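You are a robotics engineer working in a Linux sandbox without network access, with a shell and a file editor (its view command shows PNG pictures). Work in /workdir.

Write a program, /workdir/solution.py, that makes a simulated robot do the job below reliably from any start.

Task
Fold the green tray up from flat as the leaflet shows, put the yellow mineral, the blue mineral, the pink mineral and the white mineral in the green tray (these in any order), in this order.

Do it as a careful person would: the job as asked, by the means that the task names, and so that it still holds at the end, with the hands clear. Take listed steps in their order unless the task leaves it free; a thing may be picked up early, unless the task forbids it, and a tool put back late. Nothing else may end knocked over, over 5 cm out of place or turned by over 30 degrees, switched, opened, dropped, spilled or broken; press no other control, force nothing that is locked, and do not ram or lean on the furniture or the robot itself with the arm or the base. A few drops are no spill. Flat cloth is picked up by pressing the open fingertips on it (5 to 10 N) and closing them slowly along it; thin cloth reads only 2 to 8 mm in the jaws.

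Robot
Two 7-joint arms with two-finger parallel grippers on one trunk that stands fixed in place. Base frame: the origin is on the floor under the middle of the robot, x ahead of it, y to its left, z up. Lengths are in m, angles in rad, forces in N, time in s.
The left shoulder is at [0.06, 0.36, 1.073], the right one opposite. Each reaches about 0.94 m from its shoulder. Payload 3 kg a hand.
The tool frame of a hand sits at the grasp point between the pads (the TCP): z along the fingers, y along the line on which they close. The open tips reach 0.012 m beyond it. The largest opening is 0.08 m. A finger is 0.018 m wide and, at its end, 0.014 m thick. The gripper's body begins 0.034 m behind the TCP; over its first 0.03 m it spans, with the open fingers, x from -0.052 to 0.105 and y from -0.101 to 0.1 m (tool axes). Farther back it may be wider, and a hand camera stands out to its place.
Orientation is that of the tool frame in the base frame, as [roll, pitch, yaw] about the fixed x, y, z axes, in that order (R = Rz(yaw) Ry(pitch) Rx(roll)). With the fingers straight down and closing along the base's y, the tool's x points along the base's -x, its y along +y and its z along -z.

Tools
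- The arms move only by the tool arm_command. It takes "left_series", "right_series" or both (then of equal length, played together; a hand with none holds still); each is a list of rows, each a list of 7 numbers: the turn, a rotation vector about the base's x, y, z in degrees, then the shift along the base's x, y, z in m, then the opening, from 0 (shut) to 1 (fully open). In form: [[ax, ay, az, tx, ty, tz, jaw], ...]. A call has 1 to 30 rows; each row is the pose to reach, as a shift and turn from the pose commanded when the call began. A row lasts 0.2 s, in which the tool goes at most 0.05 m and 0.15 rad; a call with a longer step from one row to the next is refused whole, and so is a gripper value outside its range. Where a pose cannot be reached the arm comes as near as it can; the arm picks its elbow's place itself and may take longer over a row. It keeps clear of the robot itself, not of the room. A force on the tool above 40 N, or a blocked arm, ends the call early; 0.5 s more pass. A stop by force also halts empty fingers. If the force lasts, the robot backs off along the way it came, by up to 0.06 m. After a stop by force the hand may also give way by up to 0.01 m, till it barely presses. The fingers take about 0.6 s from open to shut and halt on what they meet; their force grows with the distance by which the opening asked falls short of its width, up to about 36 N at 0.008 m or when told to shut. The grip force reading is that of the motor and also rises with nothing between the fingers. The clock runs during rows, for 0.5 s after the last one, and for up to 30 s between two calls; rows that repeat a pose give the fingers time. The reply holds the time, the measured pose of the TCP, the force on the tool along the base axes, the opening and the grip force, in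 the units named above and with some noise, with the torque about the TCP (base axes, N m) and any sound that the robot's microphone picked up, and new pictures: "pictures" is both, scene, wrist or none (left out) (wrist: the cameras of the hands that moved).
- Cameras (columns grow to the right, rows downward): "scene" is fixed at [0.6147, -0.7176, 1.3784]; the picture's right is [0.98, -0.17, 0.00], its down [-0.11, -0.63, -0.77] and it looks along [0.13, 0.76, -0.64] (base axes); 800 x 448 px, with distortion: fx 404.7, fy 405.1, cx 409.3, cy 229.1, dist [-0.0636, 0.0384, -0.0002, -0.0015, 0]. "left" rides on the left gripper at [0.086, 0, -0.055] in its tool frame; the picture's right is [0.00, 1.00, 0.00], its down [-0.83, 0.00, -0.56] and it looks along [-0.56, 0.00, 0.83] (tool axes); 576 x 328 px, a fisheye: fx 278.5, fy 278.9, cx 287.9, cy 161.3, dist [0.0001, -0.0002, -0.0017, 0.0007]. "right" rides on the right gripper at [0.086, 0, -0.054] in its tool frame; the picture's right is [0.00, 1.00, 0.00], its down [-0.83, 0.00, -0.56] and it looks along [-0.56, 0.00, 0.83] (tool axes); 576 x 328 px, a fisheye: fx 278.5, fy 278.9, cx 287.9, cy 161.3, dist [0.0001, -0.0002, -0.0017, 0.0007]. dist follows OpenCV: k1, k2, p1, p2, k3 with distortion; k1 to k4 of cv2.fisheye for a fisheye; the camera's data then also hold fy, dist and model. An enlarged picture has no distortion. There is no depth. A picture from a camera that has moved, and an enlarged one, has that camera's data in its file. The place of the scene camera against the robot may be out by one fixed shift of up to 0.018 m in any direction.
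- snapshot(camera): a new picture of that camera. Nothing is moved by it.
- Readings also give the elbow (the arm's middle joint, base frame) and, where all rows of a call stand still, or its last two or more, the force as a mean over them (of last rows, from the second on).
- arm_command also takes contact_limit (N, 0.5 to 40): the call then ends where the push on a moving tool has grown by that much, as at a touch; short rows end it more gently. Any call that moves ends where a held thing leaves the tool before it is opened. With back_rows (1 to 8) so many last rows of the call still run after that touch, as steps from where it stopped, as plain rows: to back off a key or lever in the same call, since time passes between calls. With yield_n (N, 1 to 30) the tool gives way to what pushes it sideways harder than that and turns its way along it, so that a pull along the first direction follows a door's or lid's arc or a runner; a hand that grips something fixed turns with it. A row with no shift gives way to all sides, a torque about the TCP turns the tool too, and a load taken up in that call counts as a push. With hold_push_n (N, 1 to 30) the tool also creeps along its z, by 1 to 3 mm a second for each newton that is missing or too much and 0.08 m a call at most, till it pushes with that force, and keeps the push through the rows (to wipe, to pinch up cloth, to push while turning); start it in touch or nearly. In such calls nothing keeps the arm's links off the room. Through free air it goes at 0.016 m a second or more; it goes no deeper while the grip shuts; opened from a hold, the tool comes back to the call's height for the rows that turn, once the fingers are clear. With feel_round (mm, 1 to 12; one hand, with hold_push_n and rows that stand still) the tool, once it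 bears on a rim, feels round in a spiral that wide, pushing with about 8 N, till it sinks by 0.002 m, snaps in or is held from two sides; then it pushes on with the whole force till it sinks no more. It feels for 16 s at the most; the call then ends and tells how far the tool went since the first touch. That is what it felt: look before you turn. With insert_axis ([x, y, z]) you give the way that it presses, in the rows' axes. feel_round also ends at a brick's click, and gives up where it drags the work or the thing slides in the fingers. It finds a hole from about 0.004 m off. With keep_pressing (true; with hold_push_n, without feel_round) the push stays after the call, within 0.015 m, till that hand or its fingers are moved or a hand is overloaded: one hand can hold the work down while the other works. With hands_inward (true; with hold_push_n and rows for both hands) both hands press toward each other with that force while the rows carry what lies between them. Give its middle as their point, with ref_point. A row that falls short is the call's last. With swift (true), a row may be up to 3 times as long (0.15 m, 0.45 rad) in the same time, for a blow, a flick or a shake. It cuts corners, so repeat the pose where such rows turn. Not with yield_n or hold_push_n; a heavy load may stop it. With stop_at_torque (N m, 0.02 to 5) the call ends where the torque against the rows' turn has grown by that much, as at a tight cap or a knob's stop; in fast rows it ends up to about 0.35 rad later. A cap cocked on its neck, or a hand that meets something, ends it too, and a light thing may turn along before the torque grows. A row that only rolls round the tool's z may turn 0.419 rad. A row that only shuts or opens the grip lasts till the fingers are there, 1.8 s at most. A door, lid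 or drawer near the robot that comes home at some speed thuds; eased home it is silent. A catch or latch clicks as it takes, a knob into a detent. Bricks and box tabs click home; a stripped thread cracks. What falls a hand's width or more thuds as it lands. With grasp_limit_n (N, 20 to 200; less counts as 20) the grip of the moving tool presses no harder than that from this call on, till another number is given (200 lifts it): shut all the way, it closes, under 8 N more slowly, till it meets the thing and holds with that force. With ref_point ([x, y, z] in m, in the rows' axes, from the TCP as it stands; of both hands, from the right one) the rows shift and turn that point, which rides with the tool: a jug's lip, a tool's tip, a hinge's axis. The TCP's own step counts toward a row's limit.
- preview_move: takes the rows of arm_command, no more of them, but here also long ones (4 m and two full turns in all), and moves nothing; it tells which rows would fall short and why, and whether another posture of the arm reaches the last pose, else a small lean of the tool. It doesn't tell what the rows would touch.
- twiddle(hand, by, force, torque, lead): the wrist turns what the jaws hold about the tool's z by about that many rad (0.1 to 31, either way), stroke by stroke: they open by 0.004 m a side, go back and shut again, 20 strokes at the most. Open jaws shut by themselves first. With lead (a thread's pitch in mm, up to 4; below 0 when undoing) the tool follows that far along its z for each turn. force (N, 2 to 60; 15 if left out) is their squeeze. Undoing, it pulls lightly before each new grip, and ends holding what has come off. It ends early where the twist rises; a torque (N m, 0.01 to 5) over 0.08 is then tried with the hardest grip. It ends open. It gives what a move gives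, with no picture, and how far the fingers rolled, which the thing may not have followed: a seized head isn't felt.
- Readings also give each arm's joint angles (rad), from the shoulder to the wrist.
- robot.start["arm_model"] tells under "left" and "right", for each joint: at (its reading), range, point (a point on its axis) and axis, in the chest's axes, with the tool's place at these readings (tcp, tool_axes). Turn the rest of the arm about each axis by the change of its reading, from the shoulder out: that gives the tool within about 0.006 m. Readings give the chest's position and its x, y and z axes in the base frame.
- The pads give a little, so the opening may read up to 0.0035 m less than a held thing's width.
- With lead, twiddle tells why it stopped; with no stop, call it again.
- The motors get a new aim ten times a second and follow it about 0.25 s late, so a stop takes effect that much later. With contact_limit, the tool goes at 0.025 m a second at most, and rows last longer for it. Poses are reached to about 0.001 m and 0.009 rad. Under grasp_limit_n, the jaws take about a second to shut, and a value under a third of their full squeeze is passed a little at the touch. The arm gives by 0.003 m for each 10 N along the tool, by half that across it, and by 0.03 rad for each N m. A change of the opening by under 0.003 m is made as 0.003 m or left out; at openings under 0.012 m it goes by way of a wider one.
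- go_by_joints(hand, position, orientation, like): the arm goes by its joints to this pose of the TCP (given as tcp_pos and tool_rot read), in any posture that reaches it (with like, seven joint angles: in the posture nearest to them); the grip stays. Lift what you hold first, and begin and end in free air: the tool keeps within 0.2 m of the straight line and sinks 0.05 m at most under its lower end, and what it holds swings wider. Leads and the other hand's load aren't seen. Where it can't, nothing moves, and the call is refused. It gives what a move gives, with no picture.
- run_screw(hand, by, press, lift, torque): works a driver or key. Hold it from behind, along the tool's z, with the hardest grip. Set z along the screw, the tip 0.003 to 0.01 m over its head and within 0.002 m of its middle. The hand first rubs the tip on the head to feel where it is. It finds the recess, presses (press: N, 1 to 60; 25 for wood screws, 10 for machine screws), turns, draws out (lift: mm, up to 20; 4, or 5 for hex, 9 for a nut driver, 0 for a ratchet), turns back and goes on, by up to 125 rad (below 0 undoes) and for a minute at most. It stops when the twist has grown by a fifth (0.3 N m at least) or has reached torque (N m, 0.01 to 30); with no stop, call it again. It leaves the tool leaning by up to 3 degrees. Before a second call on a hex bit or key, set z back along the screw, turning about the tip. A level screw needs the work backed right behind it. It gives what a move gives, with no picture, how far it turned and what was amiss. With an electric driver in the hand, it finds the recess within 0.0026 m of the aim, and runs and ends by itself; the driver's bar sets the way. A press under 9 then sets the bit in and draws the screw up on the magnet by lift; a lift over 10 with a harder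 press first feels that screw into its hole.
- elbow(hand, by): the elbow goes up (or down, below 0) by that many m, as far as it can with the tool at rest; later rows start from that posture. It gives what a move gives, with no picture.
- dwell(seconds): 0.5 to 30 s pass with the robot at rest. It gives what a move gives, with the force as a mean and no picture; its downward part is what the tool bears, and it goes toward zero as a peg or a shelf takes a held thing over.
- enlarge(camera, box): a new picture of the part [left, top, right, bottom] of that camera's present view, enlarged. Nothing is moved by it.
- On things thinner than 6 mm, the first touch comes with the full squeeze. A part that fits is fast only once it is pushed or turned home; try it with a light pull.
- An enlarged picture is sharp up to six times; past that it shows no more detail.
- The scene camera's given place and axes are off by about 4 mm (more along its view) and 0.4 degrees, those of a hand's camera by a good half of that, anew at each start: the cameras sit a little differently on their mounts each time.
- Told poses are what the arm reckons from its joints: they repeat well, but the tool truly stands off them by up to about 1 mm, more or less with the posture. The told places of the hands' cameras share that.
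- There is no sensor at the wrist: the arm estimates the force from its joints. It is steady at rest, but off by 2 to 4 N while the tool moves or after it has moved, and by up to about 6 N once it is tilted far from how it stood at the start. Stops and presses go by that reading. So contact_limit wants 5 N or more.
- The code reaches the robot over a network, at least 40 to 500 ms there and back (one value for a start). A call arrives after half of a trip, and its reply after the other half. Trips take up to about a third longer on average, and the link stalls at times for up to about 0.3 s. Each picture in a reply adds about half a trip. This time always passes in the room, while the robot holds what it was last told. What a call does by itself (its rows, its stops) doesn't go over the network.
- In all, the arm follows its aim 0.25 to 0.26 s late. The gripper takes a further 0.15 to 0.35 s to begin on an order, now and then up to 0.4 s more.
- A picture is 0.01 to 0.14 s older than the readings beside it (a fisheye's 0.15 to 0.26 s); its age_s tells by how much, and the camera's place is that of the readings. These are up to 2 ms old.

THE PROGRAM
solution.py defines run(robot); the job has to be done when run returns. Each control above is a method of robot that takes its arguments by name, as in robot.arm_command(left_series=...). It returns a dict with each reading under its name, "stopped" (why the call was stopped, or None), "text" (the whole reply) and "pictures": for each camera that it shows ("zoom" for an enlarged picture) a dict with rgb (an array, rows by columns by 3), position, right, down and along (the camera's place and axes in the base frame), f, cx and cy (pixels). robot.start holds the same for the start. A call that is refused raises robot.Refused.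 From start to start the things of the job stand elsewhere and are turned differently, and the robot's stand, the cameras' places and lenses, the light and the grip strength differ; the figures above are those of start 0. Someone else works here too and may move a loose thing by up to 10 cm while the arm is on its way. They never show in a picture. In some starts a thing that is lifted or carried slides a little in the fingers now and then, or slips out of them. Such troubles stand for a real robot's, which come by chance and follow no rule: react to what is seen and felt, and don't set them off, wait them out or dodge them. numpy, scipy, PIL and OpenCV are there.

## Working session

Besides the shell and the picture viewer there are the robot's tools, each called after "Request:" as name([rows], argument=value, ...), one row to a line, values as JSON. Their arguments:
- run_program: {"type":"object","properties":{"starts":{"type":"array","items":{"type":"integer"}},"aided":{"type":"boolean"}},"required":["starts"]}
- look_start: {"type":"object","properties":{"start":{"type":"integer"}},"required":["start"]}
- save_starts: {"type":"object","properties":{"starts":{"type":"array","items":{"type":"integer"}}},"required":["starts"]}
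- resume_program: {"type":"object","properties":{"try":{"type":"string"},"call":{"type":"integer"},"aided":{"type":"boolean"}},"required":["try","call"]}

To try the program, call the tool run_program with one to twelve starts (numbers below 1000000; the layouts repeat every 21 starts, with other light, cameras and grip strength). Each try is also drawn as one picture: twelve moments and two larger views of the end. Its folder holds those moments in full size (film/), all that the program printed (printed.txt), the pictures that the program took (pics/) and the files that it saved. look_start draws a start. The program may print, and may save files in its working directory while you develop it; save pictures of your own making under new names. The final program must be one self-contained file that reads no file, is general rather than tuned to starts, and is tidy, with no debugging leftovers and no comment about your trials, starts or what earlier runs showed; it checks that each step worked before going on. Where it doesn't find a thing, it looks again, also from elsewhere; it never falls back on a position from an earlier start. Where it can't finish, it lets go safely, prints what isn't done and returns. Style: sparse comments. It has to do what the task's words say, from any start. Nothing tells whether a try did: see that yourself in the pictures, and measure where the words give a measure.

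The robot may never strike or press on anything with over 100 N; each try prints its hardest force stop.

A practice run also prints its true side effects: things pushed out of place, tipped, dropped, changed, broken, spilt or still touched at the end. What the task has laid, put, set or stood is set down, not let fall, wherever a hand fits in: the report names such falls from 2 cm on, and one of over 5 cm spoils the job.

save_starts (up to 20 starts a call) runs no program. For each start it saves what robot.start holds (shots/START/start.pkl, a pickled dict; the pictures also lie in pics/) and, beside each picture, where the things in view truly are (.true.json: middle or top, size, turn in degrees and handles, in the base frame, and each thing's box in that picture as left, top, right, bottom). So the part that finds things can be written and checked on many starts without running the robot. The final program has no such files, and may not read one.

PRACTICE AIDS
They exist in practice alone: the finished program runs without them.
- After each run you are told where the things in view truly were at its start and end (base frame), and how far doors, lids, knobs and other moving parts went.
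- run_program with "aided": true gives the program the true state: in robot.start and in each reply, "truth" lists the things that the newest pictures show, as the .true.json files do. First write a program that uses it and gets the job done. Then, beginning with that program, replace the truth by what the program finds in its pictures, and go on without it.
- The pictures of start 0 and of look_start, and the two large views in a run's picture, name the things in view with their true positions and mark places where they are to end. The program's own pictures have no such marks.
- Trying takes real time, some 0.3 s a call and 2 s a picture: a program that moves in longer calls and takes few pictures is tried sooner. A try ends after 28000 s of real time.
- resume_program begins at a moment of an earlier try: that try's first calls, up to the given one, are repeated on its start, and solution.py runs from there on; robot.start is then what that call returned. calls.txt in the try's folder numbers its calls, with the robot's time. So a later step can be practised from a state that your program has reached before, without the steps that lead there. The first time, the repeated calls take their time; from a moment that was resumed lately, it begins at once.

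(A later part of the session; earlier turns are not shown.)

```bash
cd /workdir && sed -n 940,1315p solution.py
```

```text
GRIP_HEIGHT, CARRY_HEIGHT = 0.002, 0.065

# Places in the tray: the middle pair, then the ends, where the jaws lie across the tray.
PLACES = ((0.027, 0), (-0.027, 0), (0, 0.05), (0, -0.05))


def gripping(arms, side, place, azimuth):
    """Open jaws either side of a mineral's base; toward a far one the hand leans, and takes its near part."""
    stretch = arms.stretch(side, place)
    lean = np.interp(stretch, (EASY_REACH, 0.82, 0.845, 0.865), (0, 10, 18, 21))
    short = np.interp(stretch, (0.84, 0.865, 0.88), (0, 0.007, 0.022))
    height = GRIP_HEIGHT + FINGER_HALF * heading(lean)[1]
    return hand_at(Frame(place, azimuth), (-short, 0, height), leaning(0, lean), 0.066)


def pick_up(arms, side, grip):
    arms.travel({side: [grip.raised(0.05)]}, step=0.02)
    arms.reach(side, grip.raised(CARD))
    arms.move({side: [grip]})
    if not 0.028 < arms.grip(side, 0) < 0.056:
        raise Setback("the jaws have not got its base")


def set_down(arms, side, pose, height):
    """Carry the held mineral at a height above pose, and lower it till it stands."""
    here = arms.aim[side]
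    arms.move({side: [here.raised(pose.place[2] + height - here.place[2])]}, step=0.012)
    arms.travel({side: [pose.raised(height)]}, step=0.025, turn=0.12)
    if arms.gap(side) < 0.025:
        raise LostHold("it slipped out")
    arms.move({side: [pose.raised(-0.001)]}, step=0.005, contact_limit=7)
    by_crystals = arms.gap(side) < 2 * BASE_HALF - 0.0012
    if arms.pose(side).place[2] > pose.place[2] + (0.026 if by_crystals else 0.012):
        raise Setback("something is in the way")


def release(arms, side):
    arms.grip(side, arms.gap(side) + 0.012)
    arms.move({side: [arms.aim[side].raised(0.07)]}, step=0.015)


def move_mineral(arms, side, base, azimuth, goal, height=CARRY_HEIGHT):
    """Stand a mineral at the goal, or back where it was if that does not work out."""
    grip = gripping(arms, side, base.origin, azimuth)
    pick_up(arms, side, grip)
    turn = rot("z", goal.yaw - azimuth)
    try:
        set_down(arms, side, Pose(goal.origin + turn @ (grip.place - base.origin), turn @ grip.axes, 0), height)
    except LostHold:
        raise
    except Setback:
        set_down(arms, side, grip.opened(0), height)
        release(arms, side)
        raise
    release(arms, side)


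# ---------------------------------------------------------------- the job

# Boxes in the tray frame (u from, u to, half of v) that card and hands need to themselves.
BLANK_ROOM = ((-0.112, 0.112, 0.147), (-0.064, 0.064, 0.196))
WALL_ROOM = ((0, 0.23, 0.12),)
END_ROOM = ((-0.12, 0.12, 0.21), (-0.05, 0.05, 0.34))

# Shifts of both cameras, for further looks.
VANTAGES = ((0, 0), (0.12, 0), (0.1, 0.1), (-0.08, -0.08))

RAISING = {FRONT: "raise the front wall", BACK: "raise the back wall"}


def distance_to(points, frame, boxes):
    u, v, _ = np.moveaxis(frame.local(points), -1, 0)
    return np.min([np.hypot(np.maximum(np.maximum(low - u, u - high), 0), np.maximum(abs(v) - half, 0))
                   for low, high, half in boxes], axis=0)


class Job:
    """Looks, does the first thing that is not yet done, and looks again."""

    def __init__(self, robot):
        self.arms = Arms(robot)
        self.mounts = dict.fromkeys(SIDES, np.zeros(6))
        self.table = self.tray = None
        self.minerals = {}
        self.clicks, self.attempts, self.setbacks = Counter(), Counter(), 0

    # Looking

    def view(self, side):
        return View(self.arms.picture(side), self.mounts[side])

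    def survey(self, vantage):
        """Both hands go up and look down on the table."""
        arms, (ahead, apart) = self.arms, vantage
        routes = {}
        for side in SIDES:
            eye = (0.51 + ahead, -0.03 + side * (0.21 + apart), arms.shoulder[side][2] + 0.05)
            end = camera_at(eye, 0, 65)
            routes[side] = [arms.aim[side].raised(np.clip(end.place[2] - 0.15 - arms.aim[side].place[2], 0, 0.1)), end]
        arms.look_from(routes)
        views = {side: self.view(side) for side in SIDES}
        if not any(vantage):
            arms.spread_elbows()
        return views

    def inspect_ends(self, tray):
        """Ears and end walls show best from above the ends."""
        self.arms.look_from({side: [camera_on(tray.point((0, 0.08 * side, 0)), -90 * side, 0.33)] for side in SIDES})
        return [self.view(side) for side in SIDES]

    def look(self, expected):
        """Find the tray and all four minerals, from other vantages too if need be."""
        close = self.inspect_ends(expected) if is_near(expected, self.bench_station(), 0.04, 20) else []
        every, tray, minerals = list(close), None, {}
        for vantage in VANTAGES:
            views = list(self.survey(vantage).values())
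            every += views
            minerals = {**find_minerals(views + close, self.table), **minerals}
            if vantage == VANTAGES[-1]:
                minerals = {**find_minerals(every, self.table, glimpse=True), **minerals}
            tray = tray or fit_tray(views + close, expected, minerals.values(), ANY_TURN if any(vantage) else SOME_TURN)
            if tray and len(minerals) == len(COLOURS):
                if close and is_near(tray, expected, 0.02, 10):
                    tray = fit_tray(close, replace(tray, folds=expected.folds), minerals.values(), (0,)) or tray
                self.tray, self.minerals = tray, minerals
                return
        lost = [f"the {colour} mineral" for colour in COLOURS if colour not in minerals] + ["the tray"] * (not tray)
        raise GiveUp(f"cannot find {' or '.join(lost)}")

    def feel_height(self, blank):
        """The table's height, from a touch on the blank."""
        pose = standing(blank, -0.02, 0, 0, 0, 0.056)
        self.arms.travel({-1: [pose.raised(HOVER)]})
        self.arms.travel({-1: [pose.raised(0.02)]}, step=0.012)
        if not self.arms.move({-1: [pose.raised(-0.025)]}, step=0.002, contact_limit=6):
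            raise Setback("the blank is not where it was seen")
        height = self.arms.pose(-1).place[2] - TIP - CARD
        self.arms.move({-1: [pose.raised(0.05)]}, step=0.02)
        return height

    def get_bearings(self, vantage):
        """Measure the table, and each camera against the blank."""
        rough = find_blank(list(self.survey(vantage).values()))
        if rough is None:
            raise Setback("the blank is not to be seen")
        rough = replace(rough, origin=np.array([*rough.origin[:2], self.feel_height(rough)]))
        views = self.survey(np.minimum(vantage, 0))
        blank = fit_tray(list(views.values()), rough)
        if blank is None or not is_near(blank, rough, 0.02, 10):
            raise Setback("the blank has moved")
        pictures = {side: [views[side].picture] for side in SIDES}
        for side in SIDES:
            self.arms.travel({-side: [camera_at(views[-side].eye - (0, 0.14 * side, 0), 0, 65)]})
            for azimuth, distance in ((-80 * side, 0.33), (20 * side, 0.27)):
                pose = self.arms.drawn_in(side, camera_on(blank.origin, azimuth, distance), 0.74)
                self.arms.look_from({side: [pose]})
                pictures[side].append(self.arms.picture(side))
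        self.mounts = calibrate(pictures, blank)
        self.table = find_table({side: View(pictures[side][0], self.mounts[side]) for side in SIDES}, blank.origin)
        return blank

    # Where the work is done

    def station(self, depth, offset, yaw):
        middle = np.clip((self.table.left + self.table.right) / 2, -0.06, 0.06)
        return Frame(np.array([self.table.front + depth, middle + offset, self.table.top]), yaw)

    def edge_station(self):
        """Here a corner of the front wall overhangs the table, and the arms are side by side across the blank."""
        return self.station(0.066, 0.026, -50)

    def bench_station(self):
        return self.station(0.1, 0, 0)

    def wall_stands(self, side):
        """A wall may lean a little once it has been raised again and again, or the tray is at the bench."""
        settled = self.attempts[RAISING[side]] >= 3 or is_near(self.tray, self.bench_station(), 0.1, 25)
        return self.tray.wall(side) > (65 if settled else 76)

    def walls_stand(self):
        return all(map(self.wall_stands, RAISING)) or max(self.tray.end(end)[0] for end in SIDES) > 20

    def room(self, points):
        """How far points are from all that the rest of the folding will sweep."""
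        tray, edge, bench = self.tray, self.edge_station(), self.bench_station()
        legs, stages = [(tray, bench)], [(bench, END_ROOM)]
        if not self.walls_stand():
            legs, stages = [(tray, edge), (edge, bench)], [(edge, WALL_ROOM), *stages]
        stages += [(between(*leg, share), BLANK_ROOM) for leg in legs for share in np.linspace(0, 1, 8)]
        return np.min([distance_to(points, frame, boxes) for frame, boxes in stages], axis=0)

    # Minerals

    def hand_for(self, place):
        return min(SIDES, key=lambda side: self.arms.stretch(side, place))

    def others(self, colour):
        return np.array([place for other, place in self.minerals.items() if other != colour])

    def in_tray(self, colour):
        u, v, _ = self.tray.local(self.minerals[colour])
        return abs(u) < HALF_U - 0.01 and abs(v) < HALF_V - 0.015

    def stretch(self, colour):
        return min(self.arms.stretch(side, self.minerals[colour]) for side in SIDES)

    def take_aim(self, colour):
        """Look at a mineral from just above it; the hand, its base, and the best way to turn the jaws."""
        place = self.minerals[colour]
        side = self.hand_for(place)
        self.arms.step_aside(-side)
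        for _ in range(3):
            above = gripping(self.arms, side, place, (0, 20, -20)[self.setbacks % 3]).opened(OPENING).raised(0.085)
            self.arms.travel({side: [above.raised(0.04), above]}, pictures="wrist")
            seen = find_minerals([self.view(side)], self.table).get(colour, place)
            shift = np.linalg.norm(seen - place)
            if not 0.03 < shift < 0.13:
                break
            place = seen
        base = fit_base(self.view(side), colour, seen if shift < 0.13 else place)
        if base is None:
            raise Setback("it is not where it was seen")
        return side, base, self.jaw_azimuth(colour, side, base)

    def jaw_azimuth(self, colour, side, base):
        """Square to the base if there is room for the fingers; far out, the hand must keep clear of the leaflet."""
        def cost(azimuth):
            fingers = Frame(base.origin, azimuth).point([(0, 0.043, 0), (0, -0.043, 0)])
            free = np.linalg.norm(fingers[:, None] - self.others(colour), axis=2).min() - 0.02
            free = min(free, distance_to(fingers, self.tray, ((-0.065, 0.065, 0.097),)).min())
            far = base.origin[0] > self.table.front + 0.24
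            return (3000 * max(0.022 - free, 0) + abs(wrap(azimuth - base.yaw, 90))
                    + 0.05 * abs(azimuth) + 2 * far * max(abs(azimuth) - 25, 0))

        return min(np.arange(-90, 91, 2.0), key=cost)

    def park(self, colour):
        """Stand a mineral on bare table, in easy reach and out of the way."""
        side, base, azimuth = self.take_aim(colour)
        table = self.table
        grid = Grid((table.front, table.right), (table.front + 0.29, table.left), table.top, 0.005)
        apart = np.linalg.norm(grid.points[:, :, None] - self.others(colour), axis=3).min(axis=2)
        score = np.minimum(np.minimum(self.room(grid.points) - 0.03, apart - 0.06), 0.025)
        score -= 0.02 * np.linalg.norm(grid.points - base.origin, axis=2)
        handy = (self.arms.stretch(side, grid.points) < EASY_REACH - 0.015) & (grid.points[..., 1] * side > -0.1)
        score[~(handy & table.holds(grid.points, 0.04))] = -1
        best = np.unravel_index(score.argmax(), score.shape)
        if score[best] < -0.01:
            raise GiveUp(f"there is no free place for the {colour} mineral")
        way = np.linspace(base.origin, grid.points[best], 20)
        clear = np.linalg.norm(way[:, None] - self.others(colour), axis=2).min() > 0.07 and self.tray.folds.max() < 12
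        move_mineral(self.arms, side, base, azimuth, Frame(way[-1], 0), 0.018 if clear else CARRY_HEIGHT)
        return self.tray

    def stow(self, colour):
        """Stand a mineral on a free place in the tray."""
        side, base, azimuth = self.take_aim(colour)
        tray = self.tray
        places = [np.array([u, side * v, CARD]) for u, v in PLACES]
        apart = [np.linalg.norm((tray.point(place) - self.others(colour))[:, :2], axis=1).min() for place in places]
        place = places[int(np.argmax(np.minimum(apart, 0.035)))]
        move_mineral(self.arms, side, base, azimuth, Frame(tray.point(place), tray.yaw - 90 * side * (place[1] != 0)))
        return tray

    # Folding

    def close_end(self, end, method):
        before = self.arms.clicks
        try:
            return method(self.arms, self.tray, end)
        finally:
            self.clicks[end] += self.arms.clicks - before

    def is_closed(self, end):
        outer, rim, inner = self.tray.end(end)
        return outer > 78 and outer + rim + inner > 250

    def folding_step(self):
        """The next step of the leaflet, as what is to be done and how; None once the tray stands."""
        arms, tray = self.arms, self.tray
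        if not self.walls_stand():
            edge, creased = self.edge_station(), tray.wall(BACK) >= 18
            if tray.wall(FRONT) < 18 and not is_near(tray, edge, *((0.018, 8) if creased else (0.008, 4))):
                return "slide the blank to the table's edge", lambda: drag(arms, tray, edge)
            if not creased and tray.wall(FRONT) < 45:
                return "crease the back wall", lambda: crease_back_wall(arms, tray)
            side = BACK if self.wall_stands(FRONT) else FRONT
            return RAISING[side], lambda: raise_wall(arms, tray, side)
        open_ends = [end for end in SIDES if not self.is_closed(end)]
        if open_ends and not is_near(tray, self.bench_station(), 0.03, 8):
            return "set the tray square on the table", lambda: carry(arms, tray, self.bench_station())
        for end in open_ends:
            sides = [side for side in (FRONT, BACK) if tray.ear(side, end) < 65]
            if sides and tray.end(end)[0] < 10:
                return f"fold the {HAND[end]} ears in", lambda: fold_ears(arms, tray, end, sides)
        for end in SIDES:
            if tray.end(end)[0] < 22:
                return f"crease the {HAND[end]} end", lambda: crease_end(arms, tray, end)
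            if end in open_ends:
                return f"roll the {HAND[end]} end in", lambda: self.close_end(end, roll_end)
            pressing = f"press the {HAND[end]} end home"
            if self.clicks[end] < TABS and self.attempts[pressing] < 2:
                return pressing, lambda: self.close_end(end, press_end)
        return None

    def next_step(self):
        folding = self.folding_step()
        in_reach = [colour for colour in COLOURS if self.stretch(colour) < FULL_REACH]
        far = [colour for colour in in_reach if self.stretch(colour) > EASY_REACH + 0.005]
        in_the_way = [colour for colour in in_reach if folding and self.room(self.minerals[colour]) < 0.025]
        if far or in_the_way:
            colour = (far or in_the_way)[0]
            return f"move the {colour} mineral aside", lambda: self.park(colour)
        if folding:
            return folding
        for colour in in_reach:
            if not self.in_tray(colour):
                return f"put the {colour} mineral in the tray", lambda: self.stow(colour)
        return None

    def left_to_do(self):
        folding = ["fold the tray"] if self.tray is None or self.folding_step() else []
        return folding + [f"put the {colour} mineral in" for colour in COLOURS if folding or not self.in_tray(colour)]

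    def let_go(self):
        """Draw the fingers out the way they point. Wide jaws go last and open no further: they hold the card down."""
        arms = self.arms
        arms.wait(1)
        for side in sorted(SIDES, key=lambda side: arms.aim[side].gap):
            pose = arms.pose(side)
            if pose.place[2] < arms.shoulder[side][2] - 0.15:
                if arms.aim[side].gap == 0 and pose.gap > 0.025:
                    with suppress(Setback):
                        arms.move({side: [arms.aim[side].raised(-0.08)]}, step=0.005, contact_limit=7)
                if arms.aim[side].gap < 0.05:
                    with suppress(Setback):
                        arms.grip(side, min(pose.gap + 0.015, OPENING))
                with suppress(Setback):
                    arms.move({side: [arms.aim[side].backed(0.06)]}, step=0.012)

    def begin(self):
        for vantage in VANTAGES:
            try:
                return self.look(self.get_bearings(vantage))
            except Setback as trouble:
                print(f"While getting its bearings: {trouble}.")
                self.let_go()
        raise GiveUp("cannot find the blank on the table")

    def work(self):
        self.begin()
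        while step := self.next_step():
            name, action = step
            self.attempts[name] += 1
            if self.attempts[name] > (12 if name.startswith("slide") or "mineral" in name else 5):
                raise GiveUp(f"cannot {name}")
            try:
                expected = action()
            except Setback as trouble:
                print(f"Trying to {name}: {trouble}.")
                expected, self.setbacks = self.tray, self.setbacks + 1
                self.let_go()
            self.look(expected)
        if self.left_to_do():
            raise GiveUp("a mineral is out of reach")


def run(robot):
    job = Job(robot)
    try:
        job.work()
        print("The tray is folded and holds all four minerals.")
    except (GiveUp, Setback, robot.Refused) as reason:
        with suppress(robot.Refused):
            job.let_go()
        print(f"Stopped: {reason}. Not done: {', '.join(job.left_to_do())}.")
```

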